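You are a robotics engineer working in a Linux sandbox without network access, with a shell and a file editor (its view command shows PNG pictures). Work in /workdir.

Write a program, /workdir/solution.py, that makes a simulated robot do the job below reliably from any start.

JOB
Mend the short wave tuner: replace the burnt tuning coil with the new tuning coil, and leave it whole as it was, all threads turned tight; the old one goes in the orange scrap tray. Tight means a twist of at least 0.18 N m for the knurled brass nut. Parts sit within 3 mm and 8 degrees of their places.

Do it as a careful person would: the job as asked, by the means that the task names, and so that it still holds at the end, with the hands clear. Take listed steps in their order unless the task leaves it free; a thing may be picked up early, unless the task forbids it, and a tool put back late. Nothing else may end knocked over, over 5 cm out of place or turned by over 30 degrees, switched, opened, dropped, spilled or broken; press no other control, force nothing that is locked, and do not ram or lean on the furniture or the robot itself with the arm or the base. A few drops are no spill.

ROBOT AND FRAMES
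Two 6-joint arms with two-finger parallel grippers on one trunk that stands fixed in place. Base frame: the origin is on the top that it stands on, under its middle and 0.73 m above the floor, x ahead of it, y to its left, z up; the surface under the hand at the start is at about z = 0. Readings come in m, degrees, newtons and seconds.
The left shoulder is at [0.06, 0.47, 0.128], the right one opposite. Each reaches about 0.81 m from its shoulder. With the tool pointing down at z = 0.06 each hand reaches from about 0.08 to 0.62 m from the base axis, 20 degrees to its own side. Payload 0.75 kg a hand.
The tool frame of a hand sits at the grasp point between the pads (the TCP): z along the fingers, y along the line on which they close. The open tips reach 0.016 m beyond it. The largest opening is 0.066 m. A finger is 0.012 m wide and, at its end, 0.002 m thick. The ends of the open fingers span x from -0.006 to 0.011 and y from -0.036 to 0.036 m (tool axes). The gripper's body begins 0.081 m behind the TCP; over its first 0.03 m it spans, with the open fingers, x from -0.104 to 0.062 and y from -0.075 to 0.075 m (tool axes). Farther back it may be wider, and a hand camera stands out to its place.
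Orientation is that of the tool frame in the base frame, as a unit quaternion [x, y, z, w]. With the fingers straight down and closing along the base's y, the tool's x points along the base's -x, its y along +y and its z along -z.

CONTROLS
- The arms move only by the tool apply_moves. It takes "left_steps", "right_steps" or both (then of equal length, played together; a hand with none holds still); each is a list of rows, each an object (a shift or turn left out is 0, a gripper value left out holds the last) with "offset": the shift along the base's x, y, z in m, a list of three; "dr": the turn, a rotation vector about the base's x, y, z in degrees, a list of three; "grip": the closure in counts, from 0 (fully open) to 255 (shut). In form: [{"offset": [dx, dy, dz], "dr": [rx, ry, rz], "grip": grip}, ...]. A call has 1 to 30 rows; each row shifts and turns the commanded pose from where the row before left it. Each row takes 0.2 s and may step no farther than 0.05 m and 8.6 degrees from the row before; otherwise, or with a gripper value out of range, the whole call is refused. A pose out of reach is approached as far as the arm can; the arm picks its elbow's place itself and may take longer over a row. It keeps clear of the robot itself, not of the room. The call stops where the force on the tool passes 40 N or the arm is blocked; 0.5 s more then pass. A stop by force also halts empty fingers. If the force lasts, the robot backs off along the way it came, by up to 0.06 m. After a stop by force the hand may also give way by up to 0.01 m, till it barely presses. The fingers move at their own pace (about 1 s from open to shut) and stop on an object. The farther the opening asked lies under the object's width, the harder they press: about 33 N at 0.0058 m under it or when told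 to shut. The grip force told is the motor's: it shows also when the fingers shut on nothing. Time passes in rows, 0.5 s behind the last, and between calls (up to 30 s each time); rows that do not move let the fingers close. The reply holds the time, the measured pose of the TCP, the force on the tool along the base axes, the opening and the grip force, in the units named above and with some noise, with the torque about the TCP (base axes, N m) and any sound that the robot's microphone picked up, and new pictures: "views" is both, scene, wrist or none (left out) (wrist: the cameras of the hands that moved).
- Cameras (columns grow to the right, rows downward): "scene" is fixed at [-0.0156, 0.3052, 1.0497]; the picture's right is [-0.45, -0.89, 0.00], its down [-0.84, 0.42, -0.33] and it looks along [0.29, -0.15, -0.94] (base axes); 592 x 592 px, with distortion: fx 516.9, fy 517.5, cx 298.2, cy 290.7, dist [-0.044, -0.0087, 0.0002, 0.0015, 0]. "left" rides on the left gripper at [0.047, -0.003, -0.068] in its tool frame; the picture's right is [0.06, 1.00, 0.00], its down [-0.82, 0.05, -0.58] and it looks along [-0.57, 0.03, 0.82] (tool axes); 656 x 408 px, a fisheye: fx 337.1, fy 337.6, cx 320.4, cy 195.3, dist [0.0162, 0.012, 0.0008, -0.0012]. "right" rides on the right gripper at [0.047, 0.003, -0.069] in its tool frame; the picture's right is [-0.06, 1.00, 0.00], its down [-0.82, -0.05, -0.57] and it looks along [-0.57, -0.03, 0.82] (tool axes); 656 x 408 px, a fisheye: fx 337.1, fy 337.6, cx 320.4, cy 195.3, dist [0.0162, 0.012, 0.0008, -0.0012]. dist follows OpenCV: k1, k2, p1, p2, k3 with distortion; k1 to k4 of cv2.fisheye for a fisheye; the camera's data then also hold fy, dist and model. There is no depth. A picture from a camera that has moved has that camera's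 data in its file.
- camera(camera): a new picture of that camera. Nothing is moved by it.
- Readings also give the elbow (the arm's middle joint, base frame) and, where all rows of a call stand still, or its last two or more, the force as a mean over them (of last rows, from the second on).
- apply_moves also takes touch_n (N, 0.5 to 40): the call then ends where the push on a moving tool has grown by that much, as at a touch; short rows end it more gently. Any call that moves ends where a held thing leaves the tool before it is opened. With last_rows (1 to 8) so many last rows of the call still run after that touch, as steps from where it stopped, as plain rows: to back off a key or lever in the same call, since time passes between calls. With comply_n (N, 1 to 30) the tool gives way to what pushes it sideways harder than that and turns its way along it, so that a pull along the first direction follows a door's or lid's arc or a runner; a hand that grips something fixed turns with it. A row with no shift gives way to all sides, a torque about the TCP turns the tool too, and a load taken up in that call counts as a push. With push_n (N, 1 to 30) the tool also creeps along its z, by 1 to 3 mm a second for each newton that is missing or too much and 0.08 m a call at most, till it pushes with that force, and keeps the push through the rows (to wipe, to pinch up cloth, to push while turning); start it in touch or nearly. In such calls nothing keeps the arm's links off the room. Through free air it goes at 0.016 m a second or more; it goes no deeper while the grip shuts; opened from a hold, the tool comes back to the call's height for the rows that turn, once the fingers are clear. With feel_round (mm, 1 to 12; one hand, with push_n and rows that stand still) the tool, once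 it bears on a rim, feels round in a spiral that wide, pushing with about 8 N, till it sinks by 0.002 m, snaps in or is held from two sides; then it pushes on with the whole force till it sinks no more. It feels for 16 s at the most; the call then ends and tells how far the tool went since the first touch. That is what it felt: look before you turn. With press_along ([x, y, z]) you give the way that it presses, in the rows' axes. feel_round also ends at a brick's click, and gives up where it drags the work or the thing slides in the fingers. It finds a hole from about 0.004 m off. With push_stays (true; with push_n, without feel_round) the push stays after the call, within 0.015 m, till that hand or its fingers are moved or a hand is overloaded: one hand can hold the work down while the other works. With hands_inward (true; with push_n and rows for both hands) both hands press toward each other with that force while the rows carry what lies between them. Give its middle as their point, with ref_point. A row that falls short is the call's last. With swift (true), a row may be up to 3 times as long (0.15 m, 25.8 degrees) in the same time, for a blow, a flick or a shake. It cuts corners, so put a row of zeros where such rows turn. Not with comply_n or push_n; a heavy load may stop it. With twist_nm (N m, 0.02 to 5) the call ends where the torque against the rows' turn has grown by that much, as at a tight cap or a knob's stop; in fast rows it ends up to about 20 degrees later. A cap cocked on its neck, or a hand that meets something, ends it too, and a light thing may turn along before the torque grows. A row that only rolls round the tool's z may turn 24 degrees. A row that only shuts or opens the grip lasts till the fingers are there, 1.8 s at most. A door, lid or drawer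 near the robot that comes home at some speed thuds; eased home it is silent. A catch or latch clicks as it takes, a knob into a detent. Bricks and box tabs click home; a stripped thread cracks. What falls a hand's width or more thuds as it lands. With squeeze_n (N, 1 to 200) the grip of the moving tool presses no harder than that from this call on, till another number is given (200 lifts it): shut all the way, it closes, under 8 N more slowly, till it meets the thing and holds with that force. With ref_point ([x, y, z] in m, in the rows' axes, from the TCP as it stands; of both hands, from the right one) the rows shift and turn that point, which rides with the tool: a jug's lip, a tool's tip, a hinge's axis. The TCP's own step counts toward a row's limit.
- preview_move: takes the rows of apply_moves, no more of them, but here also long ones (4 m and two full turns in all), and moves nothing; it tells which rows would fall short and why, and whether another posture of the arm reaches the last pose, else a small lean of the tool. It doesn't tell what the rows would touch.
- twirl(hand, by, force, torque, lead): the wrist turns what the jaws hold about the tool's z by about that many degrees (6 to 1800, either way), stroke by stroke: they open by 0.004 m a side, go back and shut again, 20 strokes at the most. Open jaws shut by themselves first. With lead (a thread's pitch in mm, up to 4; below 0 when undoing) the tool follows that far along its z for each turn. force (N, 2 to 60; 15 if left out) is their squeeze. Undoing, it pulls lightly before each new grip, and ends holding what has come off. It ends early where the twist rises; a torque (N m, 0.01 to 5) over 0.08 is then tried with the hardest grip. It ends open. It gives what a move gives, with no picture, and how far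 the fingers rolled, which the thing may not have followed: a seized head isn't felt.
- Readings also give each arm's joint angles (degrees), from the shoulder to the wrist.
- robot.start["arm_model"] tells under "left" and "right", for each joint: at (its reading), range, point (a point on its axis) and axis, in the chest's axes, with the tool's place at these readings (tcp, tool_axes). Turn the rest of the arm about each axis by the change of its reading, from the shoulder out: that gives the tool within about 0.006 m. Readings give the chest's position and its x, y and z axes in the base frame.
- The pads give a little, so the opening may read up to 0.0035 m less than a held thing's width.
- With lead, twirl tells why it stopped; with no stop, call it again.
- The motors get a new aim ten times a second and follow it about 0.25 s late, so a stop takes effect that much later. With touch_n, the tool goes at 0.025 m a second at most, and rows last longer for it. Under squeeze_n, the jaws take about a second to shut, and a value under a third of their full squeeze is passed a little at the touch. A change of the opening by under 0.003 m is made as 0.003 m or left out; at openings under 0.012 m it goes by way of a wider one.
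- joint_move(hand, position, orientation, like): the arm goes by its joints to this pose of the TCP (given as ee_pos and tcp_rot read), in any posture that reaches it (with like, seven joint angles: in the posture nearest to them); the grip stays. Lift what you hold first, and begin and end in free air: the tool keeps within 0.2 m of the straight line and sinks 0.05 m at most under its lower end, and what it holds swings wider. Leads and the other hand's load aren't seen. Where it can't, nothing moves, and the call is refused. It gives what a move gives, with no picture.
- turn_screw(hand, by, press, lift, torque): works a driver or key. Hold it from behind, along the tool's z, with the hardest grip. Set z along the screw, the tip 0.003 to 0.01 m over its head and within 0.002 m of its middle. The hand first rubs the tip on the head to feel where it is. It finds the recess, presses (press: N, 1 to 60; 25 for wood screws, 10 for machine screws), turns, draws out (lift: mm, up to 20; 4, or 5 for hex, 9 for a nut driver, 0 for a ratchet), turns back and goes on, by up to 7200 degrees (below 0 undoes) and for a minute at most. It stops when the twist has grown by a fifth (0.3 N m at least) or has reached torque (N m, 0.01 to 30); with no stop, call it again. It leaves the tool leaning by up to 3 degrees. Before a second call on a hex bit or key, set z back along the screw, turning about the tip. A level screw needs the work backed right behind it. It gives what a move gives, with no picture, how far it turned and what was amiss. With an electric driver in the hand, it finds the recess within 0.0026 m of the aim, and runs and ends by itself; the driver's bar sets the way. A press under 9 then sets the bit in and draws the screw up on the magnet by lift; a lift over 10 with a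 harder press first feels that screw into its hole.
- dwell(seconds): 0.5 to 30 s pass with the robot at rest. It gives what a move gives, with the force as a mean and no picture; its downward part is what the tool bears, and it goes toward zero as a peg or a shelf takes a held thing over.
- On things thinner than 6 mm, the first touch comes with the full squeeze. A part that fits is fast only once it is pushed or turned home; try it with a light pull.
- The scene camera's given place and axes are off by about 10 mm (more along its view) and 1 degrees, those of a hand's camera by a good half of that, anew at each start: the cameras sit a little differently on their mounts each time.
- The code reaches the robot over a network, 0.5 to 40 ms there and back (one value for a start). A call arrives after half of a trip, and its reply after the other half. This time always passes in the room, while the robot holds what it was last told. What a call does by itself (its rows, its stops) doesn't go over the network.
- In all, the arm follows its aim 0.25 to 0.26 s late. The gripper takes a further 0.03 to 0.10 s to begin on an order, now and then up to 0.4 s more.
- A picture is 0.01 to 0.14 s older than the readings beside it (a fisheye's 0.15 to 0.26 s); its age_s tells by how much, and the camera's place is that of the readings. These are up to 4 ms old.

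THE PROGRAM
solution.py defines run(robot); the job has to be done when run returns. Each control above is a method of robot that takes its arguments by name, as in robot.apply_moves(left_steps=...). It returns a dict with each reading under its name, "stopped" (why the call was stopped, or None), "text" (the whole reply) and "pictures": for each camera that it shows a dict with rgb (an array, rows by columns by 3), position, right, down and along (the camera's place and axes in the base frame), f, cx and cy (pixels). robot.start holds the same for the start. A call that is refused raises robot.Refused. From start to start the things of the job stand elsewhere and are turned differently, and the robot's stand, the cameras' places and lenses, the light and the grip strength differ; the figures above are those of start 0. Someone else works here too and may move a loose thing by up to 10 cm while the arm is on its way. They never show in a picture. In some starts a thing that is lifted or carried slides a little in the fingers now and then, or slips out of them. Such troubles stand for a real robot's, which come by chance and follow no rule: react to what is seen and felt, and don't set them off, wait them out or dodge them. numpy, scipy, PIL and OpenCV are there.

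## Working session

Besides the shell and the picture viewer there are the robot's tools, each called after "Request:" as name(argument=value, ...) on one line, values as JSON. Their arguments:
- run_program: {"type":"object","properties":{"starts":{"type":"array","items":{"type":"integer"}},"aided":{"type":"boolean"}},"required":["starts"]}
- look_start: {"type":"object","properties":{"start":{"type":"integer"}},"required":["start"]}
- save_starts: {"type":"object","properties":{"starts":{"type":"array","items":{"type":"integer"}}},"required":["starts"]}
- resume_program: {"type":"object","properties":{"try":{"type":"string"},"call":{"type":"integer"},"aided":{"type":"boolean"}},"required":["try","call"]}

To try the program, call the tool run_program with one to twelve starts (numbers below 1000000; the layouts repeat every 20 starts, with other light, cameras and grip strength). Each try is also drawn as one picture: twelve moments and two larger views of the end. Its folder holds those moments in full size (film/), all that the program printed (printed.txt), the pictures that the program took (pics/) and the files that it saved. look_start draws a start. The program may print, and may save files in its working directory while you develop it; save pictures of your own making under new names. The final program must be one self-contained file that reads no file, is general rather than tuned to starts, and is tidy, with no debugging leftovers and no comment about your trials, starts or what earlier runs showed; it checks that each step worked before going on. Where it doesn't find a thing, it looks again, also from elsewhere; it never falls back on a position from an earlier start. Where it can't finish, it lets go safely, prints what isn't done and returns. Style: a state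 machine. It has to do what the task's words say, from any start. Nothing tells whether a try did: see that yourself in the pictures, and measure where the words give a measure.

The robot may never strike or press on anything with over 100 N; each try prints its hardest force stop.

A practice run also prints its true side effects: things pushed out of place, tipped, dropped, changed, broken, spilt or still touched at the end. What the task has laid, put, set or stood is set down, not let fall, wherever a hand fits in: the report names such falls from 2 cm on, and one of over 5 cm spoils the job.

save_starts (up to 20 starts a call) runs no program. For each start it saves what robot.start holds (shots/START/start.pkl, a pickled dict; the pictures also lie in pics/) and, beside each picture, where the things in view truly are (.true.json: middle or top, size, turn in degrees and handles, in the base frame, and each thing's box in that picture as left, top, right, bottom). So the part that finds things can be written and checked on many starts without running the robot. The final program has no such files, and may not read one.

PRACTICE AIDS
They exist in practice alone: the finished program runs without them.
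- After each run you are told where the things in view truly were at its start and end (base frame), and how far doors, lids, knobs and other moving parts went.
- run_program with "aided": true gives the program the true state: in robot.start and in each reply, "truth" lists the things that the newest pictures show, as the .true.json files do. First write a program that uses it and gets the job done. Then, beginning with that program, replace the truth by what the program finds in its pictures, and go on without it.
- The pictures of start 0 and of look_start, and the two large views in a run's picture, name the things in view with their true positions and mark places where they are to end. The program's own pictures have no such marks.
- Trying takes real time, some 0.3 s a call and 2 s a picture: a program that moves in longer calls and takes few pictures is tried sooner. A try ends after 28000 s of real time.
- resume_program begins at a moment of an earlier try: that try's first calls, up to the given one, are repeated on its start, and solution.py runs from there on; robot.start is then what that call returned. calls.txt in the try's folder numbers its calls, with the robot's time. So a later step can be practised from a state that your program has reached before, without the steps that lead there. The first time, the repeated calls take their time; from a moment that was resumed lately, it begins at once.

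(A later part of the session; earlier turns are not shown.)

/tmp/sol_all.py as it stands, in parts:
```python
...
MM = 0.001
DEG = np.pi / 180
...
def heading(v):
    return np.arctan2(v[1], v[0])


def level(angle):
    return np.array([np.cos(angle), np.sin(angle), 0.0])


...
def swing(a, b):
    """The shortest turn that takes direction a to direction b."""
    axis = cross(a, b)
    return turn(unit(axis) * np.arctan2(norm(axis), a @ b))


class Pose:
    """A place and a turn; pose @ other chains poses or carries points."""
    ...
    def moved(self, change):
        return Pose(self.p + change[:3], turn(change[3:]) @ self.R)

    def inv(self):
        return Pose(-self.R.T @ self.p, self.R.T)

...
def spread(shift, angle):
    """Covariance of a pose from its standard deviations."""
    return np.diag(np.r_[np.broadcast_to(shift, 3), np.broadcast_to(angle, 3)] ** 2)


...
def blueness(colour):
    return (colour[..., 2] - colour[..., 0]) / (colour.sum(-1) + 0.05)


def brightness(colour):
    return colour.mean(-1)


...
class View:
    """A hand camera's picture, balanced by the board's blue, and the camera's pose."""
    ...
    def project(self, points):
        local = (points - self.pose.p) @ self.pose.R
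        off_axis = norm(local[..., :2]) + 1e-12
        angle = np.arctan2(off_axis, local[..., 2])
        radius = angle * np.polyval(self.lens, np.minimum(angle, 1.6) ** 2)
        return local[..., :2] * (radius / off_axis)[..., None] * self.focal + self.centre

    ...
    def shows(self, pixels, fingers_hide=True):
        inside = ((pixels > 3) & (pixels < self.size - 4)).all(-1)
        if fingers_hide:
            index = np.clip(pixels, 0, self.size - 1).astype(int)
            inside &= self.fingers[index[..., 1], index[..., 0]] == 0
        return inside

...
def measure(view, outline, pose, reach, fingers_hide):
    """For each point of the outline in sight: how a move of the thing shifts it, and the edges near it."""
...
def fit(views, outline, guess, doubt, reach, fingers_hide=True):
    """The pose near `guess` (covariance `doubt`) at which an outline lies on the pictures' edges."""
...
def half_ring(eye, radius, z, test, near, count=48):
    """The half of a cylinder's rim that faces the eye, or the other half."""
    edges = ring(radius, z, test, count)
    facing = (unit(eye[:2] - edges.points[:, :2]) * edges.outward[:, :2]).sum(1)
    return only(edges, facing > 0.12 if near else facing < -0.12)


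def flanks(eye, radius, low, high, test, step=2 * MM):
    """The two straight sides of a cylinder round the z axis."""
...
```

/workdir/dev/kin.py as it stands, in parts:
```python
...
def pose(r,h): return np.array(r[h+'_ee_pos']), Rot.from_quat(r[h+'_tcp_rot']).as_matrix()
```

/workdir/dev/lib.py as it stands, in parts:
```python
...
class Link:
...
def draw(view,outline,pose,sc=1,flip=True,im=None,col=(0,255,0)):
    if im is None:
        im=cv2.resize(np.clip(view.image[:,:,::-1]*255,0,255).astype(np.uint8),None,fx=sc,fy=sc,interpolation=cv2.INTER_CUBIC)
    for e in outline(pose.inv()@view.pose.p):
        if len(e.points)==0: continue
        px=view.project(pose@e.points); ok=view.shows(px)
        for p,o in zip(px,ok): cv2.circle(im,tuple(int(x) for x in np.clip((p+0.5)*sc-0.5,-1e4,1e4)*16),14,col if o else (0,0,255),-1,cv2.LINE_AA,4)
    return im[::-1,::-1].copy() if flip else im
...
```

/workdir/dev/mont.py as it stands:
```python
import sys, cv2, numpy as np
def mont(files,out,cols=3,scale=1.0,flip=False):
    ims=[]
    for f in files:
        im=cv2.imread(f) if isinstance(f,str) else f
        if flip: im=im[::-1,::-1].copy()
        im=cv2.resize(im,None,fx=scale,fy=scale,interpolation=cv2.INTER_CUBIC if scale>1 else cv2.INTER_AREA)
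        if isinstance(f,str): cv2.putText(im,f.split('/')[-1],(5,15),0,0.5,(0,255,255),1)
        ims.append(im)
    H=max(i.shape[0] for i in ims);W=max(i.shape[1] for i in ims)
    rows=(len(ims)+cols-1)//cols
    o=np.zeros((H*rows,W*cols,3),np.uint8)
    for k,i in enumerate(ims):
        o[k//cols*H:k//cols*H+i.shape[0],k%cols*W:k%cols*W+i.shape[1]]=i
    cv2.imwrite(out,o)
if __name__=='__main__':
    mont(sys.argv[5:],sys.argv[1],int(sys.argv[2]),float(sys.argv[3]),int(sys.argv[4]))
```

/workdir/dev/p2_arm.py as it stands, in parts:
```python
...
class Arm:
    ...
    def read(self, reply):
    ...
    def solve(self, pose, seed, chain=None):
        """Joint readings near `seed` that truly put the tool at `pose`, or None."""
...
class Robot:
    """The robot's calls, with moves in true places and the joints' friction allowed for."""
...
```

```bash
cd /workdir; cat dev/p5_survey.py dev/p6_room.py dev/lib.py dev/build.sh
```

```text
# ---------------------------------------------------------------- calibration

PICTURE_NOISE = spread(0.2 * MM, 0.06 * DEG)


class Survey:
    """A Kalman filter for where the tuner stands and how far the arms' readings are off."""

    def __init__(self, robot):
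        self.robot = robot
        self.tuner = Pose()
        self.covariance = np.diag(np.r_[ERROR_SIZES, ERROR_SIZES, 0, 0, 0] ** 2)
        self.last_posture = {arm: arm.q for arm in robot.arms}

    def own(self, arm):
        first = len(ERROR_SIZES) * self.robot.arms.index(arm)
        return np.arange(first, first + len(ERROR_SIZES))

    def loosen(self, shift=3 * MM, angle=2 * DEG):
        """Allows for the tuner having been moved."""
        self.covariance[-3:, -3:] += np.diag([shift, shift, angle]) ** 2

    def slopes(self, view, point, of_fingers=False):
        """How the unknowns move a sighted pose away from where it is expected."""
        rows = np.zeros((6, len(self.covariance)))
        rows[:, self.own(view.arm)] = view.arm.sensitivity(view.q, point)
        if of_fingers:
            rows[:, self.own(view.arm)[:-6]] = 0
        else:
            rows[[0, 1, 5], [-3, -2, -1]] = -1
        return rows

    def note(self, view, found, of_fingers=False):
        """Takes in one sighting, unless it is far from all that is known."""
        to_camera = lever(found.pose.p - view.pose.p)
        noise = np.linalg.inv(found.information / 3 + np.eye(6)) + to_camera @ PICTURE_NOISE @ to_camera.T
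        relative, taken = view.pose.inv() @ found.pose, np.zeros(len(self.covariance))
        for attempt in range(3):
            seen = view.pose @ relative
            rows = self.slopes(view, seen.p, of_fingers)
            miss = (view.tool if of_fingers else self.tuner) - seen + rows @ taken
            weight = np.linalg.inv(rows @ self.covariance @ rows.T + noise)
            if attempt == 0 and miss @ weight @ miss > 60:
                return False
            gain = self.covariance @ rows.T @ weight
            step, taken = gain @ miss - taken, gain @ miss
            for arm in self.robot.arms:
                arm.errors = arm.errors + step[self.own(arm)]
            self.tuner = self.tuner.moved(np.r_[step[-3:-1], 0, 0, 0, step[-1]])
            view.place()
        self.covariance -= gain @ rows @ self.covariance
        self.covariance = (self.covariance + self.covariance.T) / 2
        return True

    def see_fingers(self, view):
        found = fit([view], fingers(view.width), view.tool, spread(5 * MM, 0.5 * DEG), 32, fingers_hide=False)
        return found.share > 0.4 and self.note(view, found, of_fingers=True)

    def doubt(self, view, point):
        """Covariance of the tuner's pose, at `point`, as this view's camera would see it."""
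        rows = self.slopes(view, point)
        rows[:, -3:] = lever(point - self.tuner.p) @ rows[:, -3:]
        return rows @ self.covariance @ rows.T

    def see_tuner(self, view, outline):
        """Fits the tuner's outline to the view and takes in the result."""
        drifting = self.own(view.arm)[:9]
        travel = min(norm(view.q - self.last_posture[view.arm]), 2.0)
        self.covariance[drifting, drifting] += travel * (0.03 * ERROR_SIZES[:9]) ** 2
        self.last_posture[view.arm] = view.q
        doubt = 4 * self.doubt(view, self.tuner.p) + spread(1 * MM, 0.4 * DEG)
        found = fit([view], outline, self.tuner, doubt, view.reach(self.tuner.p + Z * DECK, doubt))
        self.last = found
        return found.found >= 35 and found.share > 0.45 and self.note(view, found)


# ---------------------------------------------------------------- free space

# Spheres (x, y, z, radius) that cover a finger, y counted from its pad, and the rest of a hand.
FINGER_SPHERES = np.array([[1, 1.5, 14, 3], [6, 1.5, 14, 3], [-1, 3, 6, 4], [6, 3, 6, 4], [-3, 4, -3, 5], [7, 4, -3, 5],
                           [-8, 8, -18, 9], [9, 8, -18, 9], [-12, 15, -42, 15], [15, 15, -42, 15],
                           [0, 20, -68, 22]]) * MM
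HAND_SPHERES = np.array([[0, -58, -95, 23], [0, -29, -95, 24], [0, 0, -95, 24], [0, 29, -95, 24], [0, 58, -95, 23],
                         [51, 0, -75, 18], [32, 0, -100, 20], [-58, 0, -120, 27], [-88, 8, -120, 27],
                         [-88, -8, -120, 27], [0, 0, -135, 40], [0, 0, -200, 40]]) * MM

Box = namedtuple("Box", "pose low high")
Cylinder = namedtuple("Cylinder", "pose radius low high")


def distance(solid, points):
    """How far the points are outside a box or cylinder; negative inside."""
    local = (points - solid.pose.p) @ solid.pose.R
    if isinstance(solid, Box):
        beyond = np.maximum(solid.low - local, local - solid.high)
    else:
        beyond = np.stack([norm(local[:, :2]) - solid.radius,
                           np.maximum(solid.low - local[:, 2], local[:, 2] - solid.high)], 1)
    return norm(np.maximum(beyond, 0)) + np.minimum(beyond.max(1), 0)


def hand_spheres(width):
    finger = FINGER_SPHERES + [0, width / 2, 0, 0]
    return np.vstack([finger, finger * [1, -1, 1, 1], HAND_SPHERES])


def arm_spheres(arm, q, spheres):
    """Centres and radii of the hand's spheres and of the forearm's, at posture q."""
    tool, joints, _ = arm.true_chain(q)
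    forearm = np.linspace(joints[4], joints[2], 6)[1:]
    return np.vstack([tool @ spheres[:, :3], forearm]), np.r_[spheres[:, 3], [0.04] * len(forearm)]


def clearance(arm, postures, spheres, solids, other=None):
    """The least gap, over the postures, between the arm and the solids or the other arm."""
    centres, radii = (np.concatenate(part) for part in zip(*(arm_spheres(arm, q, spheres) for q in postures)))
    gaps = [(distance(solid, centres) - radii).min() for solid in solids]
    if other is not None:
        theirs, sizes = arm_spheres(other, other.q, hand_spheres(other.width))
        gaps.append((cdist(centres, theirs) - radii[:, None] - sizes).min() - 0.012)
    return min(gaps)


def route(arm, goal, spheres, solids, other, margin=0.015):
    """Postures that lead to posture `goal` over all solids, lifted no higher than needed; or None."""
    ends = clearance(arm, [arm.q, goal], spheres, solids, other)
    lift = np.array([0, -1, 0, 0, 0.7, 0]) * DEG
    for first, second in sorted(product((0, 5, 11, 19, 30), repeat=2), key=sum):
        corners = [arm.q, arm.q + first * lift, goal + second * lift, goal]
        path = [q for a, b in zip(corners, corners[1:]) if (a != b).any()
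                for q in np.linspace(a, b, 2 + int(np.abs((b - a) * [2, 2, 1.5, 1, 1, 0.5]).max() / (4 * DEG)))[1:]]
        path = np.clip(path or [goal], *arm.limits.T)
        if clearance(arm, path, spheres, solids, other) >= min(margin, ends - 1 * MM):
            return list(path)
    return None


import glob,sys,pickle
sys.path.insert(0,'/workdir/dev')
src=''.join(open(f).read() for f in sorted(glob.glob('/workdir/dev/p[0-9]*.py')))
open('/tmp/sol_all.py','w').write(src)
exec(compile(src,'/tmp/sol_all.py','exec'))
from mont import mont
np.set_printoptions(precision=2,suppress=True,linewidth=200)
class Link:
    def __init__(s,start): s.start=start
def draw(view,outline,pose,sc=1,flip=True,im=None,col=(0,255,0)):
    if im is None:
        im=cv2.resize(np.clip(view.image[:,:,::-1]*255,0,255).astype(np.uint8),None,fx=sc,fy=sc,interpolation=cv2.INTER_CUBIC)
    for e in outline(pose.inv()@view.pose.p):
        if len(e.points)==0: continue
        px=view.project(pose@e.points); ok=view.shows(px)
        for p,o in zip(px,ok): cv2.circle(im,tuple(int(x) for x in np.clip((p+0.5)*sc-0.5,-1e4,1e4)*16),14,col if o else (0,0,255),-1,cv2.LINE_AA,4)
    return im[::-1,::-1].copy() if flip else im
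def mmdeg(d): return np.r_[d[:3]*1e3,d[3:]/DEG]
#!/bin/bash
# usage: build.sh [extra files]; concatenates the parts into solution.py
cd /workdir
cat dev/p[0-9]*.py "$@" > solution.py
python3 -c "import ast;ast.parse(open('solution.py').read())" && wc -l solution.py
```

```bash
cd /workdir; cat dev/x_common.py dev/x5.py dev/x6.py; cat dev/mont.py
```

```text
import pickle
np.set_printoptions(precision=1, suppress=True, linewidth=200)


class Logged:
    def __init__(self, link):
        self.link, self.start, self.log = link, link.start, [("start", {}, link.start)]
        self.Refused = link.Refused

    def __getattr__(self, name):
        def call(**k):
            r = getattr(self.link, name)(**k)
            self.log.append((name, k, r))
            extra = [l for l in r["text"].split("\n") if not l.startswith(("time_s", "left_", "right_", "chest", "left joints", "right joints")) and name != "camera"]
            if extra: print(len(self.log) - 1, "!!", extra)
            return r
        return call


def md(d):
    return np.r_[d[:3] * 1e3, d[3:] / DEG]


def truth(reply, name):
    for x in reply.get("truth") or []:
        if x["name"] == name and "centre" in x:
            return x


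class X0:
    def __init__(s, link):
        s.link = Logged(link)
        s.r = Robot(s.link)
        s.S = Survey(s.r)
        t = truth(link.start, "tuner case")
        s.S.tuner = Pose([0.345, t["centre"][1] - 0.04, 0]); s.S.loosen(0.005, 1 * DEG)
        s.views = []; s.extra = []; s.column = 0.027
        for a in s.r.arms:
            v = View(link.start["pictures"][a.name], a)
            s.S.see_fingers(v)

    def solids(s):
        T = s.S.tuner
        return [Box(Pose(), np.array([-1, -1, -1]), np.array([1, 1, 0.01])), Box(T, CASE_LOW, CASE_HIGH),
                Box(T, np.array([-0.025, 0.08, 0.056]), np.array([0.035, 0.12, 0.094])), Cylinder(T, s.column, 0.05, 0.142),
                Box(T, np.array([-0.05, -0.305, 0]), np.array([0.05, -0.175, 0.04])),
                Box(Pose(), np.array([0.535, -1, 0]), np.array([1, 1, 0.15]))] + s.extra

    def look(s, a, closed=None, quiet=False):
        pic = s.r.picture(a); v = View(pic, a)
        if closed is not None:
            T = s.S.tuner
            ok = s.S.see_tuner(v, lambda e: tuner_outline(e, closed)); f = s.S.last
            if not quiet or not ok: print(len(s.link.log) - 1, "look", a.name, ok, f.found, round(f.share, 2), (f.pose @ (Z * .14) - T @ (Z * .14)) * 1e3)
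        s.views.append(dict(call=len(s.link.log) - 1, arm=a.name, pic=pic, q=a.q, width=a.width, errors=a.errors, tuner=(s.S.tuner.p, s.S.tuner.R), truth=s.link.log[-1][2].get("truth")))
        return v

    def joint(s, a, pose, pace=0.04, held=None):
        q = a.posture(pose)
        assert q is not None, "no posture"
        sp = hand_spheres(a.width)
        if held is not None: sp = np.vstack([sp, held])
        path = route(a, q, sp, s.solids(), s.r.other(a))
        assert path is not None, "no route"
        assert s.r.follow(a, path, pace), "follow"

    def rel(s, a):
        return (s.S.tuner.inv() @ a.tool).p * 1e3

    def say(s, tag, a):
        print(len(s.link.log) - 1, tag, "at", s.rel(a), "w %.1f" % (a.width * 1e3), "F", a.force, "tw %.2f" % a.twist, "slack", a.slack / DEG)

    def tr(s, *names):
        for n in names:
            t = truth(s.link.log[-1][2], n)
            if t: print("    ", n, t["centre"], t["foot_top_z"], t["yaw"], t["tilt"])

    def yaw(s, a, p):
        return heading(p - a.shoulder)

    def save(s):
        pickle.dump(s.link.log, open("log.pkl", "wb")); pickle.dump(s.views, open("views.pkl", "wb"))

    def away(s, o):
        s.joint(o, pointing([0.25, 0.3 * o.side + s.S.tuner.p[1] * 0.5, 0.2], -0.6 * o.side))

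    def calibrate(s, a, closed=True):
        S = s.S; yaw = s.yaw(a, S.tuner.p)
        for dy, lean, h, back in ((0, 0.35, 0.22, 0.03), (0.5, 0.3, 0.19, 0.03), (-0.5, 0.5, 0.17, 0.06)):
            s.joint(a, pointing(S.tuner.p + Z * h - back * level(yaw), yaw + dy, lean)); s.look(a, closed, True)

    def settle(s, a, goal, **k):
        n = len(s.link.log); ok = s.r.settle(a, goal, **k); s.settles.append(len(s.link.log) - n if ok else -1)
    settles = []

    def start_at_nut(s, a, roll):
        x, r, S = s, s.r, s.S
        o = r.other(a)
        x.away(o); x.calibrate(a)
        yaw = x.yaw(a, S.tuner.p)
        r.grip(a, 0.04)
        goal = pointing(S.tuner @ (Z * 0.175), yaw + roll)
        x.joint(a, goal); x.look(a, True)
        goal = pointing(S.tuner @ (Z * 0.147), yaw + roll)
        r.go(a, goal, 0.01); x.settle(a, goal)
        return goal

    def nut_off(s, a):
        x, r, S = s, s.r, s.S
        goal = x.start_at_nut(a, -120 * DEG)
        for k in range(14):
            r.grip(a, 0, 20)
            r.roll(a, -240 * DEG)
            here = a.tool
            if k >= 9:
                r.exert(a, Z * 6)
                x.say("test %d" % k, a)
                if a.tool.p[2] > here.p[2] + 0.002:
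                    r.go(a, here + Z * 0.03, 0.01); x.say("nut off %d" % k, a)
                    break
                r.exert(a, Z * 0)
            r.grip(a, 0.036); r.roll(a, 240 * DEG)
            goal = goal + Z * 0.00066
            x.settle(a, goal, across=1.2 * MM, height=1.5 * MM, angle=2 * DEG)
        S.loosen(1.5 * MM, 1 * DEG)

    def put(s, a, p, z, lean=0.0, held=None):
        x, r = s, s.r
        yaw = x.yaw(a, p)
        x.joint(a, pointing([p[0], p[1], z + 0.05], yaw, lean), held=held)
        r.go(a, pointing([p[0], p[1], z + 0.008], yaw, lean))
        r.go(a, pointing([p[0], p[1], z - 0.002], yaw, lean), 0.004, False); x.say("put", a)
        r.grip(a, min(a.width + 0.02, 0.066))
        r.go(a, pointing([p[0], p[1], z + 0.07], yaw, lean), 0.03)

    def can_off(s, a, lean=25 * DEG):
        x, r, S = s, s.r, s.S
        yaw = x.yaw(a, S.tuner.p)
        r.grip(a, 0.066)
        x.joint(a, pointing(S.tuner @ (Z * 0.18) - 0.02 * level(yaw), yaw, lean)); x.look(a, False)
        goal = pointing(S.tuner @ (Z * 0.115), yaw, lean)
        r.go(a, goal); x.settle(a, goal); x.look(a)
        r.grip(a, 0, 12); x.look(a)
        r.go(a, goal + Z * 0.02, 0.005, False)
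        r.go(a, goal + Z * 0.105, 0.015); x.say("can up", a); x.look(a)
        return np.array([[*(a.tool.inv() @ (a.tool.p - Z * d)), 0.03] for d in (0.01, 0.04)])

    def open_up(x):
        r, S = x.r, x.S
        a = r.right if S.tuner.p[1] < 0 else r.left
        x.nut_off(a); x.look(a)
        x.nut_spot = S.tuner @ np.array([-0.105, 0.0 if a is r.right else 0.06, 0])
        x.put(a, x.nut_spot, 0.029); x.look(a)
        x.away(r.left); a = r.right
        if S.tuner.p[1] > 0: x.calibrate(a, False)
        held = x.can_off(a)
        x.can_spot = S.tuner @ np.array([0.11, -0.13, 0])
        x.put(a, x.can_spot, 0.069, 25 * DEG, held); x.look(a)
        x.extra.append(Cylinder(Pose(x.can_spot), 0.027, 0, 0.082)); x.column = 0.017


def run(link):
    x = X0(link); r, S = x.r, x.S
    try:
        x.open_up()
        L, R = r.left, r.right
        x.away(R); x.calibrate(L, False); x.away(L)
        r.grip(R, 0, 30)
        hold = pointing(S.tuner @ np.array([0, -0.039, 0.056]), x.yaw(R, S.tuner.p) + 15 * DEG, 35 * DEG) @ Pose(R=turn(-Z * 160 * DEG)) @ Pose([-0.004, 0, -0.017])
        x.joint(R, hold + (Z * 0.03 - hold.axis * 0.02)); x.look(R, False)
        r.go(R, hold + Z * 0.004); x.settle(R, hold + Z * 0.004); r.go(R, hold + Z * -0.003, 0.003, False); x.say("touch", R)
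        r.exert(R, -Z * 10, Z * 0.017); x.say("hold", R); r.exert(R, -Z * 20, Z * 0.017); x.say("hold", R)
        S.loosen(1 * MM, 0.5 * DEG)
        a = L; yaw = x.yaw(a, S.tuner.p) - 15 * DEG; lean = 28 * DEG
        x.joint(a, pointing(S.tuner @ (Z * 0.16) - 0.03 * level(yaw), yaw, lean)); x.look(a, False)
        r.grip(a, 0.05)
        goal = pointing(S.tuner @ (Z * 0.106), yaw, lean)
        r.go(a, goal); x.settle(a, goal); x.look(a, False)
        r.grip(a, 0); x.look(a)
        for F in range(5, 45, 3):
            r.exert(a, Z * F); x.say("pull %d" % F, a)
            if a.tool.p[2] > goal.p[2] + 0.008: break
        x.say("holder", R); x.look(a); x.tr("burnt tuning coil", "tuner case")
        print(x.settles)
    finally:
        x.save()


def run(link):
    x = X0(link); r, S = x.r, x.S
    try:
        L = a = r.left
        c = np.array(truth(link.start, "new tuning coil")["centre"]); x.extra.append(Cylinder(Pose(c * [1, 1, 0]), 0.035, 0, 0.042))
        x.away(r.right); x.calibrate(L, True)
        yaw = x.yaw(a, c)
        for dy, lean, h, back in ((0, 0.0, 0.2, 0.0), (0, 0, 0.12, -0.02), (1.5, 0, 0.075, -0.01), (-1.5, 0, 0.075, -0.01), (0, 0.4, 0.07, 0.01), (0.9, 0.5, 0.07, 0.01), (2.6, -0.4, 0.075, -0.01)):
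            try: x.joint(a, pointing(c * [1, 1, 0] + Z * h - back * level(yaw + dy), yaw + dy, lean)); x.look(a)
            except AssertionError as e: print(e)
    finally:
        x.save()
import sys, cv2, numpy as np
def mont(files,out,cols=3,scale=1.0,flip=False):
    ims=[]
    for f in files:
        im=cv2.imread(f) if isinstance(f,str) else f
        if flip: im=im[::-1,::-1].copy()
        im=cv2.resize(im,None,fx=scale,fy=scale,interpolation=cv2.INTER_CUBIC if scale>1 else cv2.INTER_AREA)
        if isinstance(f,str): cv2.putText(im,f.split('/')[-1],(5,15),0,0.5,(0,255,255),1)
        ims.append(im)
    H=max(i.shape[0] for i in ims);W=max(i.shape[1] for i in ims)
    rows=(len(ims)+cols-1)//cols
    o=np.zeros((H*rows,W*cols,3),np.uint8)
    for k,i in enumerate(ims):
        o[k//cols*H:k//cols*H+i.shape[0],k%cols*W:k%cols*W+i.shape[1]]=i
    cv2.imwrite(out,o)
if __name__=='__main__':
    mont(sys.argv[5:],sys.argv[1],int(sys.argv[2]),float(sys.argv[3]),int(sys.argv[4]))
```

```bash
cd /workdir; ls runs/014_start0 runs/014_start0/pics; ls shots | head -30; ls shots/0 shots/0/pics; cat shots/0/pics/*scene.true.json | head -c 3000; python3 dev/mont.py /tmp/m.png 3 1 1 $(ls runs/014_start0/pics/*left.png | tail -9)
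```

```text
runs/014_start0:
calls.txt
film
film.png
log.pkl
pics
printed.txt
solution.py
views.pkl

runs/014_start0/pics:
000_left.json
000_left.png
000_right.json
000_right.png
000_scene.json
000_scene.png
005_left.json
005_left.png
008_left.json
008_left.png
012_left.json
012_left.png
015_left.json
015_left.png
019_left.json
019_left.png
023_left.json
023_left.png
027_left.json
027_left.png
031_left.json
031_left.png
035_left.json
035_left.png
039_left.json
039_left.png
0
1
10
11
12
13
14
15
16
17
18
19
2
3
4
5
6
7
8
9
shots/0:
pics
start.pkl

shots/0/pics:
000_left.json
000_left.png
000_left.true.json
000_right.json
000_right.png
000_right.true.json
000_scene.json
000_scene.png
000_scene.true.json
{"time_s": 0.0, "things": [{"name": "screening can", "centre": [0.345, 0.06, 0.092], "size": [0.052, 0.053, 0.072], "yaw": -90.0, "tilt": 0, "foot_top_z": [0.056, 0.128], "box": [306, 227, 334, 267]}, {"name": "new tuning coil", "centre": [0.284, 0.272, 0.026], "size": [0.031, 0.033, 0.06], "yaw": -174.0, "tilt": 90, "foot_top_z": [0.01, 0.041], "box": [222, 319, 253, 342]}, {"name": "knurled brass nut", "centre": [0.345, 0.06, 0.134], "size": [0.027, 0.027, 0.013], "yaw": -90.0, "tilt": 0, "foot_top_z": [0.128, 0.141], "box": [314, 231, 328, 245]}, {"name": "orange scrap tray", "top": [0.345, -0.18, 0.014], "size": [0.122, 0.092], "yaw": -90.0}, {"name": "tuner case", "centre": [0.345, 0.1, 0.076], "size": [0.19, 0.12, 0.131], "yaw": -90.0, "tilt": 0, "foot_top_z": [0.01, 0.141], "box": [258, 222, 355, 313]}, {"name": "orange scrap tray", "centre": [0.345, -0.18, 0.025], "size": [0.13, 0.1, 0.03], "yaw": -90.0, "tilt": 0, "foot_top_z": [0.01, 0.04], "box": [378, 185, 453, 247]}, {"name": "tuner repair board", "centre": [0.365, 0.1, 0.01], "size": [0.88, 0.33, 0.02], "yaw":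 -90.0, "tilt": 0, "foot_top_z": [0.0, 0.02], "box": [77, 146, 508, 421]}, {"name": "tuner leaflet", "centre": [0.645, 0.328, 0.133], "size": [0.42, 0.193, 0.265], "yaw": -90.0, "tilt": 0, "foot_top_z": [0.0, 0.265], "box": [-10, 68, 243, 279]}, {"name": "blue antistatic t-shirt", "centre": [0.635, -0.018, 0.049], "corners": [[0.72, -0.118, 0.007], [0.698, 0.058, 0.067], [0.546, 0.054, 0.009], [0.562, -0.157, 0.015]], "top_z": 0.15, "own_corners": [[0.543, -0.026, 0.01], [0.645, 0.002, 0.007], [0.554, -0.146, 0.017], [0.567, 0.042, 0.006]], "lies_open": 0.12, "neck": [0.743, -0.049, 0.01], "box": [245, 88, 348, 171]}, {"name": "washing basket", "centre": [0.643, -0.04, 0.06], "size": [0.3, 0.21, 0.12], "yaw": -90.0, "tilt": 0, "foot_top_z": [0.0, 0.12], "box": [218, 54, 377, 196]}, {"name": "yellow measuring lead", "centre": [0.462, -0.372, 0.002], "corners": [[0.563, -0.386, 0.007], [0.563, -0.358, 0.007], [0.374, -0.36, 0.002], [0.374, -0.382, 0.002]], "top_z": 0.007, "box": [461, 168, 481, 180]}]}
```

View /tmp/m.png

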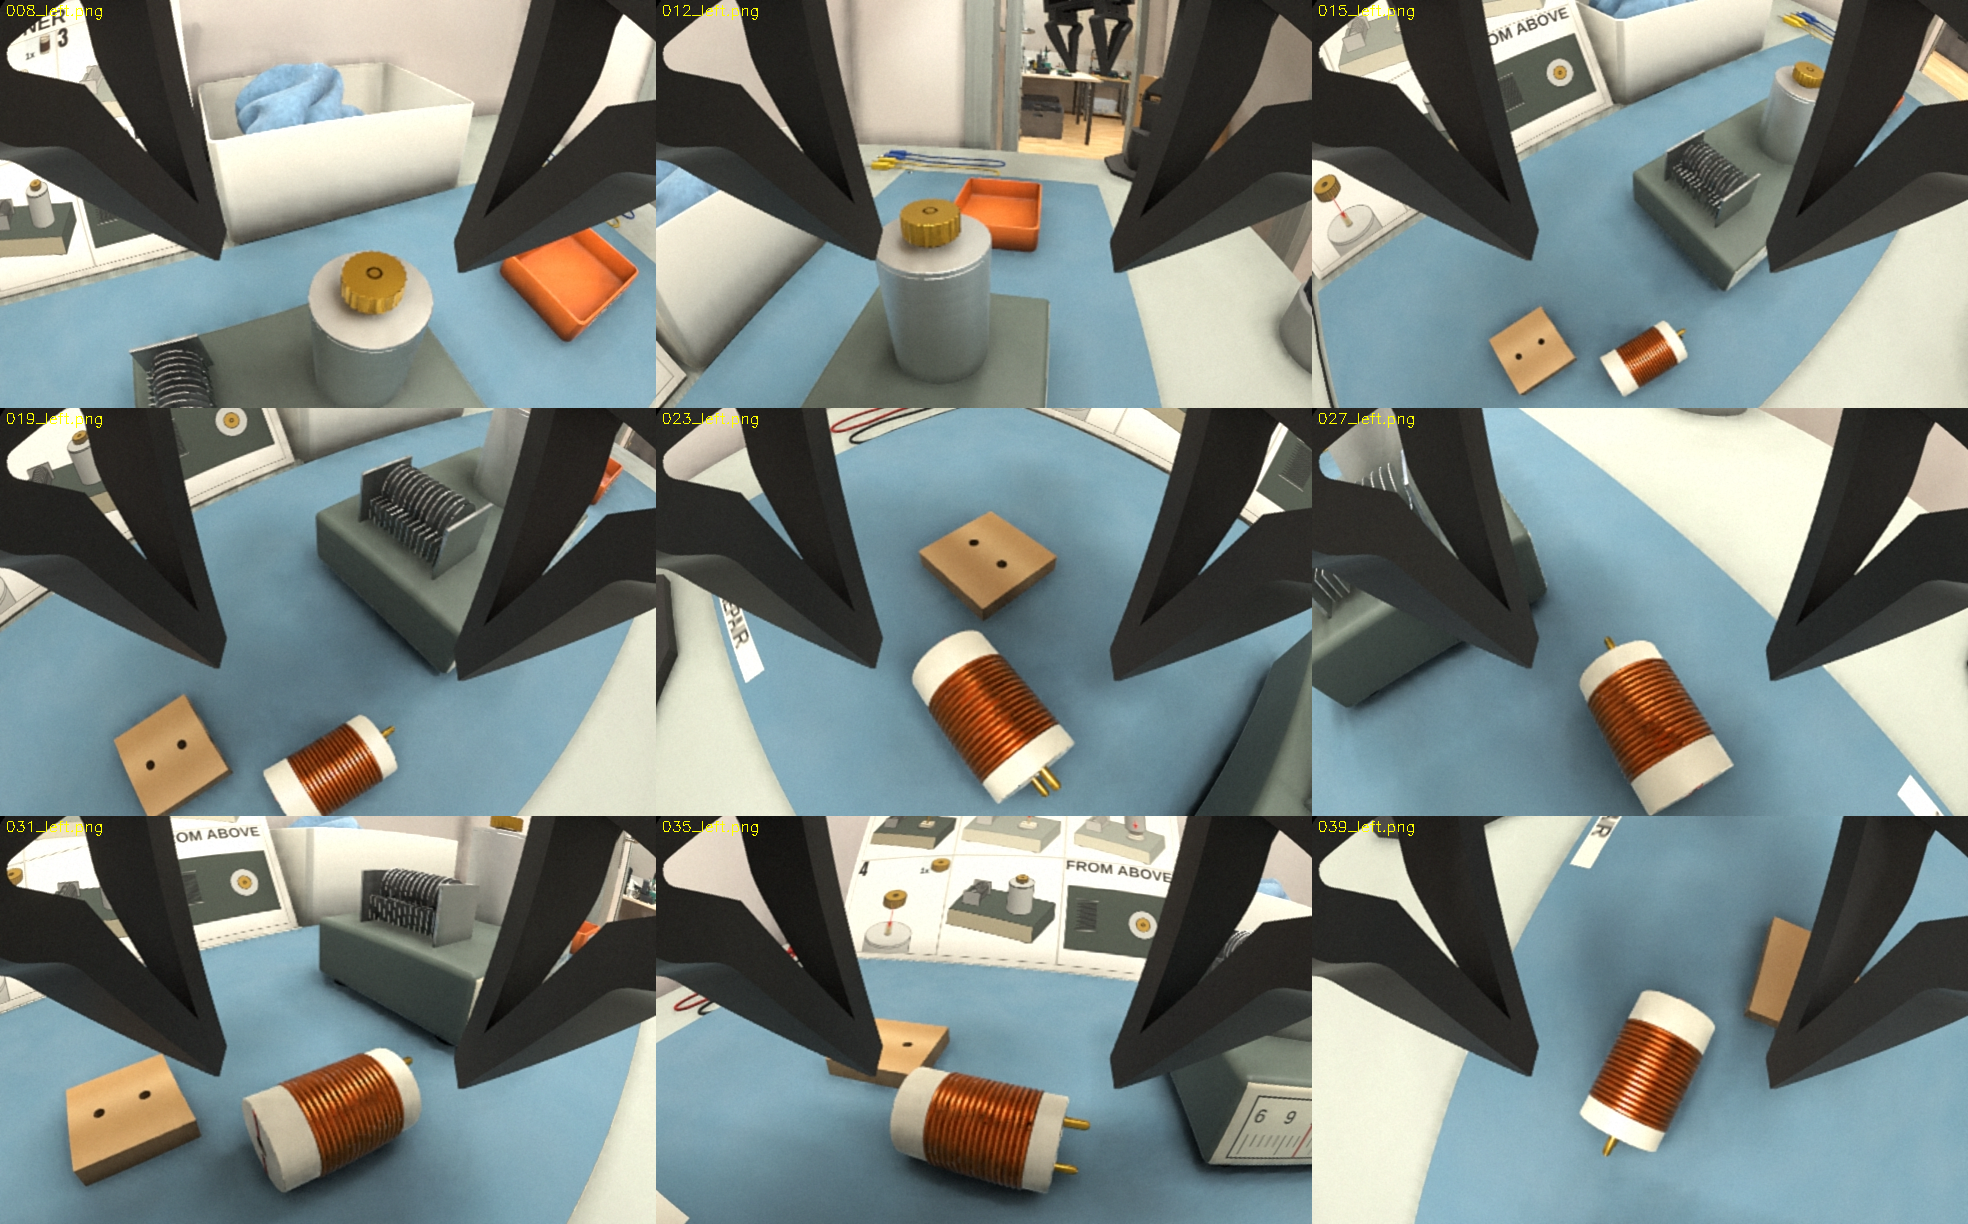

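```bash
cd /workdir; cat > dev/t_coil.py <<'E'
from lib import *
from scipy.optimize import minimize
log=pickle.load(open('/workdir/runs/014_start0/log.pkl','rb')); V=pickle.load(open('/workdir/runs/014_start0/views.pkl','rb'))
r=Robot(Link(log[0][2]))
views=[]
for d in V[3:]:
    a=r.left; a.q=d['q']; a.width=d['width']; a.errors=d['errors']; views.append(View(d['pic'],a))
    t=[x for x in d['truth'] if x['name']=='new tuning coil'][0]; print(t['centre'],t['yaw'],t['size'])
def white(c): return (brightness(c)>0.5)&(np.abs(blueness(c))<0.09)
def copper(c): return (blueness(c)<-0.25)
def T(a,b=None): return (lambda i,o: a(i)&~a(o)) if b is None else (lambda i,o:a(i)&b(o))
def axial(e,s): return e._replace(outward=np.tile(s*Z,(len(e.points),1)))
def model(P):
    rf,rw,z1,z2,z3=P
    def outline(eye):
        E=flanks(eye,rf,-z1,0,T(white))+flanks(eye,rw,-z2,-z1,T(copper))+flanks(eye,rf,-z3,-z2,T(white))
        E.append(axial(half_ring(eye,rf,-z1,T(white,copper),True),-1)); E.append(axial(half_ring(eye,rf,-z2,T(white,copper),True),1))
        E.append(half_ring(eye,rf,0,T(white),False) if eye[2]>0 else axial(half_ring(eye,rf,0,T(white),True),1))
        E.append(half_ring(eye,rf,-z3,T(white),False) if eye[2]<-z3 else axial(half_ring(eye,rf,-z3,T(white),True),-1))
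        return E
    return outline
P=np.array([15.5,15.5,11,43,50])*MM
c=np.array([0.284,0.272,0.0255])
ims=[]
for v in views:
    best=None
    for h in np.arange(0,360,15)*DEG:
        g=Pose(c+0.03*level(h),swing(Z,level(h)))
        f=fit([v],model(P),g,spread(4*MM,8*DEG),20)
        if best is None or f.found>best.found: best=f
    print(best.found,round(best.share,2),best.pose.p*1e3,best.pose.axis,heading(best.pose.axis)/DEG)
    im=draw(v,model(P),best.pose,4,False); p=(v.project(best.pose@(-Z*0.03))*4).astype(int)
    im=cv2.copyMakeBorder(im,500,500,500,500,0); ims.append(im[p[1]+100:p[1]+900,p[0]+100:p[0]+900][::-1,::-1])
mont(ims[1:],'/tmp/m.png',3,0.8)
E
cd dev; python3 t_coil.py
```

```text
[0.284, 0.272, 0.026] -174.0 [0.031, 0.033, 0.06]
[0.284, 0.272, 0.026] -174.0 [0.031, 0.033, 0.06]
[0.284, 0.272, 0.026] -174.0 [0.031, 0.033, 0.06]
[0.284, 0.272, 0.026] -174.0 [0.031, 0.033, 0.06]
[0.284, 0.272, 0.026] -174.0 [0.031, 0.033, 0.06]
[0.284, 0.272, 0.026] -174.0 [0.031, 0.033, 0.06]
[0.284, 0.272, 0.026] -174.0 [0.031, 0.033, 0.06]
104 0.78 [285.   300.87  34.56] [0.09 0.99 0.05] 84.7027346024543
61 0.54 [284.85 300.45  32.53] [0.09 1.   0.04] 84.80312305465831
71 0.54 [285.44 298.89  28.41] [ 0.1   0.99 -0.03] 84.01402590928862
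70 0.54 [286.75 300.55  29.4 ] [0.1  0.99 0.02] 84.10131477176822
61 0.47 [284.8  301.07  27.78] [0.07 1.   0.01] 86.02131756795795
60 0.45 [286.94 299.9   26.38] [ 0.12  0.99 -0.02] 83.03921682742069
75 0.59 [286.16 299.11  30.21] [0.1  0.99 0.03] 84.03502478668315
```

View /tmp/m.png

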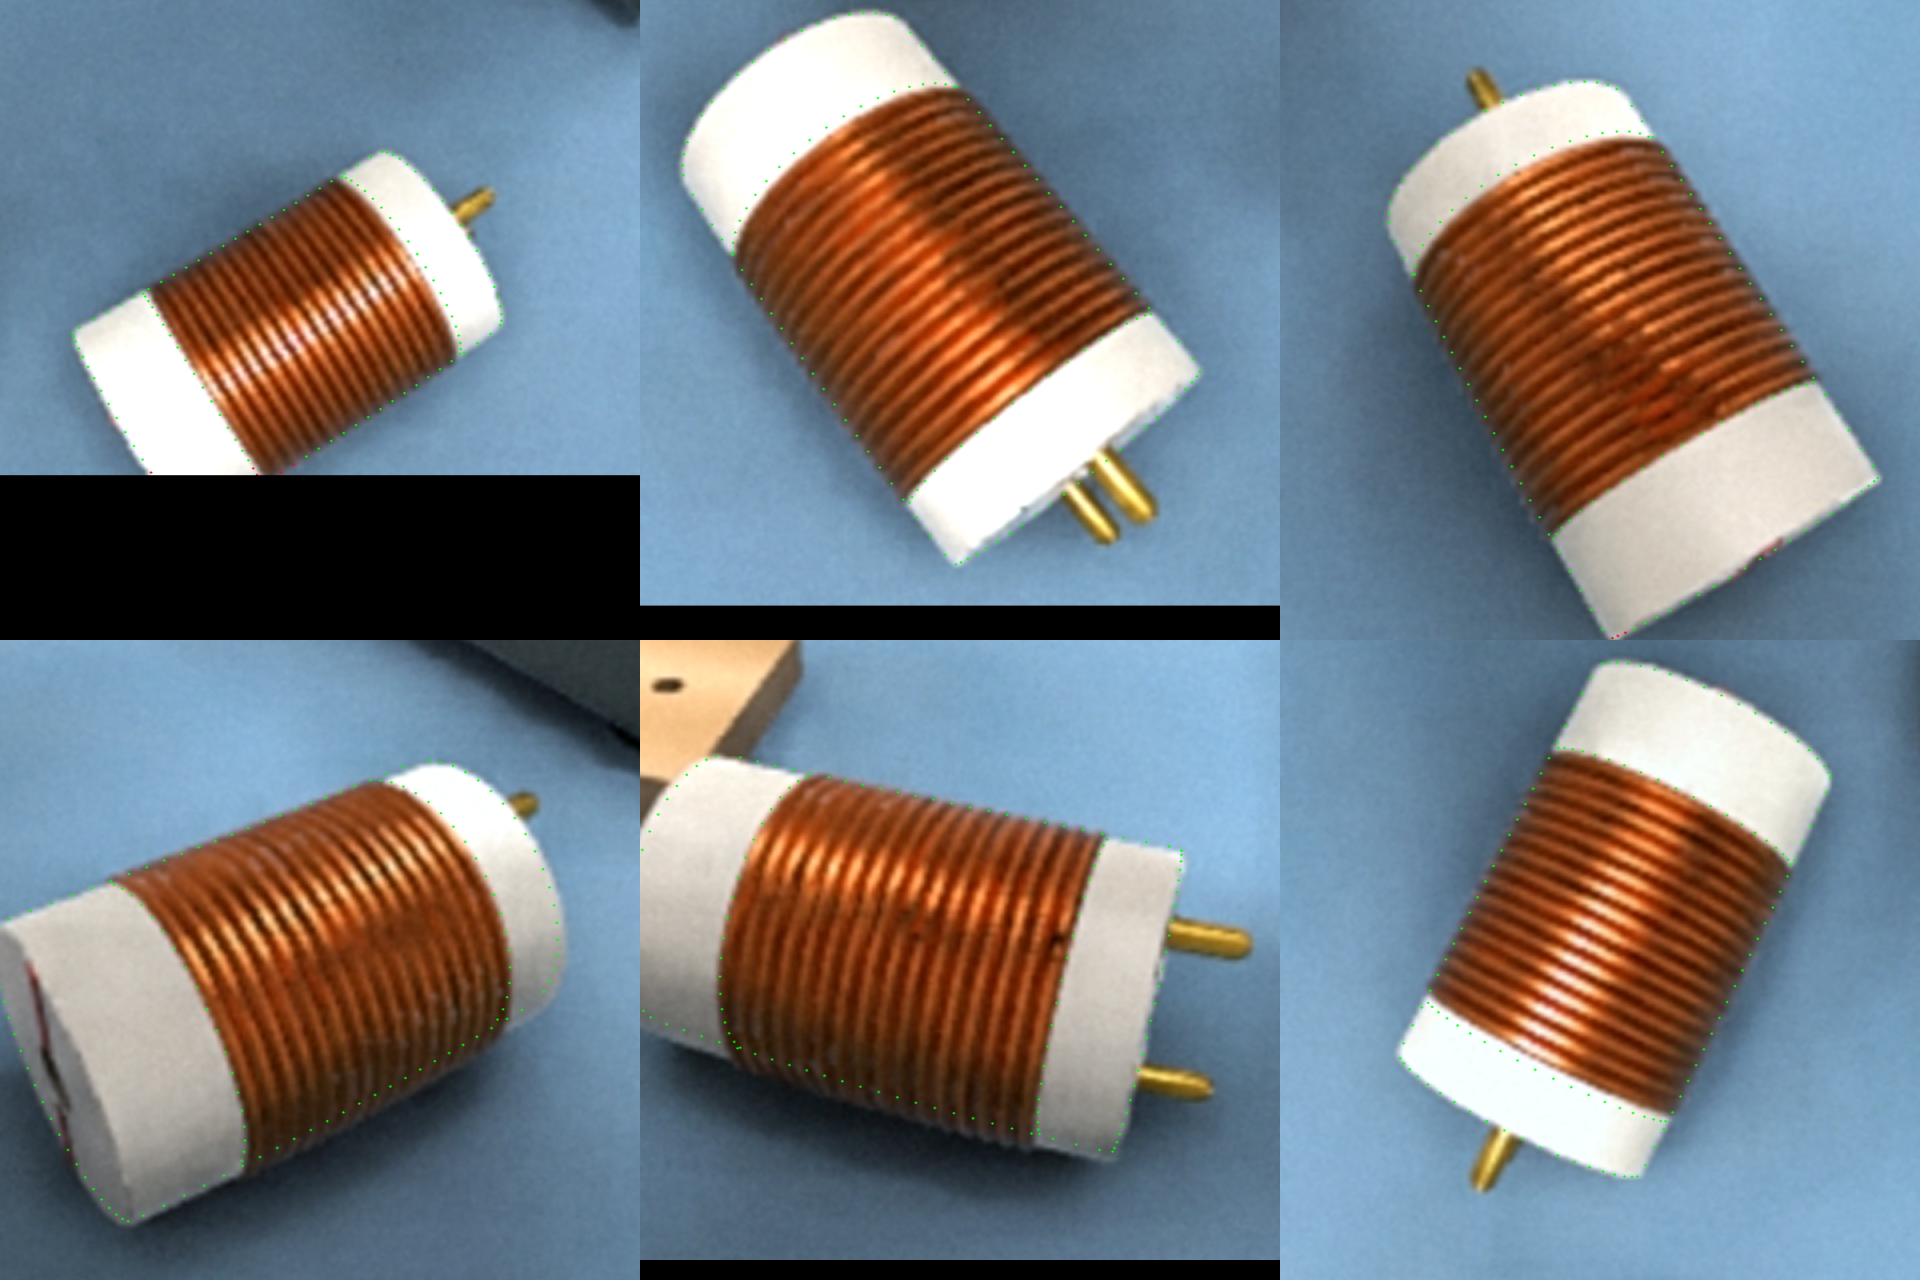

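```bash
cd /workdir; cat >> dev/lib.py <<'E'
def fit_dims(groups,model,P,prior=None,iters=6,doubt=None,verbose=True):
    """groups: list of (views,pose). Gauss-Newton over dims P and per-group poses."""
    P=P.copy(); poses=[g[1] for g in groups]; doubt=spread(5*MM,3*DEG) if doubt is None else doubt
    for it in range(iters):
        reach=[7,7,4,4,3,3,3,3][it]
        n=len(P); H=np.zeros((n+6*len(groups),)*2); b=np.zeros(len(H)); res=[]
        for gi,(views,g0) in enumerate(groups):
            pose=poses[gi]
            for v in views:
                eye=pose.inv()@v.pose.p; E=model(P)(eye)
                dE=[model(P+1e-6*np.eye(n)[k])(eye) for k in range(n)]
                for ei,e in enumerate(E):
                    if len(e.points)==0 or any(len(d[ei].points)!=len(e.points) for d in dE): continue
                    seen=v.shows(v.project(pose@e.points))
                    if not seen.any(): continue
                    rows,off=measure(v,lambda _:[e],pose,reach,True)
                    m=off[np.arange(len(off)),np.abs(off).argmin(1)]; m=np.clip(m,-1e3,1e3)
                    J=np.zeros((len(m),len(H))); J[:,n+6*gi:n+6*gi+6]=rows
                    for k in range(n): J[:,k]=(rows[:,:3]*(((dE[k][ei].points-e.points)/1e-6)[seen]@pose.R.T)).sum(1)
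                    w=1/(1+(m/max(0.8,reach/3))**2)**2/0.5**2
                    H+=J.T@(J*w[:,None]); b+=J.T@(w*m); res+=list(m)
            s=slice(n+6*gi,n+6*gi+6); Pi=np.linalg.inv(doubt); H[s,s]+=Pi; b[s]-=Pi@(pose-g0)
        pr=np.full(n,3*MM) if prior is None else prior
        H[:n,:n]+=np.diag(1/pr**2)
        d=np.linalg.solve(H,b); P+=d[:n]; poses=[p.moved(d[n+6*i:n+6*i+6]) for i,p in enumerate(poses)]
        res=np.array(res)
        if verbose: print(P*1e3,(np.abs(res)<1).mean().round(2),np.median(np.abs(res)).round(2))
    return P,poses
E
cd dev; python3 - <<'E'
exec(open('t_coil.py').read().split("ims=[]")[0])
h=84*DEG; g=Pose([.285,.301,.026],swing(Z,level(h)))
G=[([v],fit([v],model(P),g,spread(4*MM,3*DEG),20).pose) for v in views]
P1,poses=fit_dims(G,model,P,np.array([1e-6,1e-3,1e-3,1e-3,1e-3])*3,8)
for p in poses: print(p.p*1e3,p.axis)
P1,poses=fit_dims([(views,g)],model,P,None,8)
for p in poses: print(p.p*1e3,p.axis)
E
```

```text
[0.284, 0.272, 0.026] -174.0 [0.031, 0.033, 0.06]
[0.284, 0.272, 0.026] -174.0 [0.031, 0.033, 0.06]
[0.284, 0.272, 0.026] -174.0 [0.031, 0.033, 0.06]
[0.284, 0.272, 0.026] -174.0 [0.031, 0.033, 0.06]
[0.284, 0.272, 0.026] -174.0 [0.031, 0.033, 0.06]
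[0.284, 0.272, 0.026] -174.0 [0.031, 0.033, 0.06]
[0.284, 0.272, 0.026] -174.0 [0.031, 0.033, 0.06]
[15.5  15.5  11.55 42.36 50.15] 0.61 0.49
[15.5  15.5  11.6  42.47 50.29] 0.66 0.28
[15.5  15.58 11.6  42.48 50.29] 0.67 0.3
[15.5  15.64 11.6  42.46 50.27] 0.68 0.3
[15.5  15.7  11.59 42.42 50.23] 0.67 0.29
[15.5  15.74 11.59 42.41 50.21] 0.68 0.28
[15.5  15.77 11.58 42.4  50.19] 0.68 0.28
[15.5  15.8  11.58 42.39 50.19] 0.67 0.28
[285.15 300.96  33.66] [0.1  1.   0.01]
[284.99 300.53  31.89] [0.1  1.   0.02]
[285.27 298.81  29.16] [0.1 1.  0. ]
[286.71 300.81  28.95] [ 0.1  1.  -0. ]
[284.38 301.64  28.16] [0.09 1.   0.  ]
[283.85 299.91  28.11] [0.09 1.   0.  ]
[286.18 299.16  29.74] [ 0.1   0.99 -0.  ]
[15.74 15.5  11.88 43.47 51.01] 0.17 3.1
[15.89 15.46 11.88 43.54 51.41] 0.38 1.37
[15.95 15.51 11.89 43.59 51.56] 0.47 1.09
[15.96 15.55 11.89 43.65 51.69] 0.48 1.06
[15.97 15.6  11.91 43.71 51.77] 0.51 0.98
[15.98 15.73 11.93 43.78 51.86] 0.53 0.91
[15.98 15.9  11.95 43.85 51.94] 0.54 0.85
[15.99 16.07 11.96 43.9  51.99] 0.54 0.8
[286.27 300.77  25.37] [0.1 1.  0. ]
```

```bash
cd /workdir/dev; python3 - <<'E'
from lib import *
import json
ims=[]
for s in range(20):
    st=pickle.load(open(f'/workdir/shots/{s}/start.pkl','rb')); r=Robot(Link(st))
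    for a in r.arms:
        v=View(st['pictures'][a.name],a)
        ims.append(np.clip(v.image[::-1,::-1,::-1]*255,0,255).astype(np.uint8))
mont(ims[:20],'/tmp/m.png',4,0.74); mont(ims[20:],'/tmp/m2.png',4,0.74)
E
```

```text
(no output)
```

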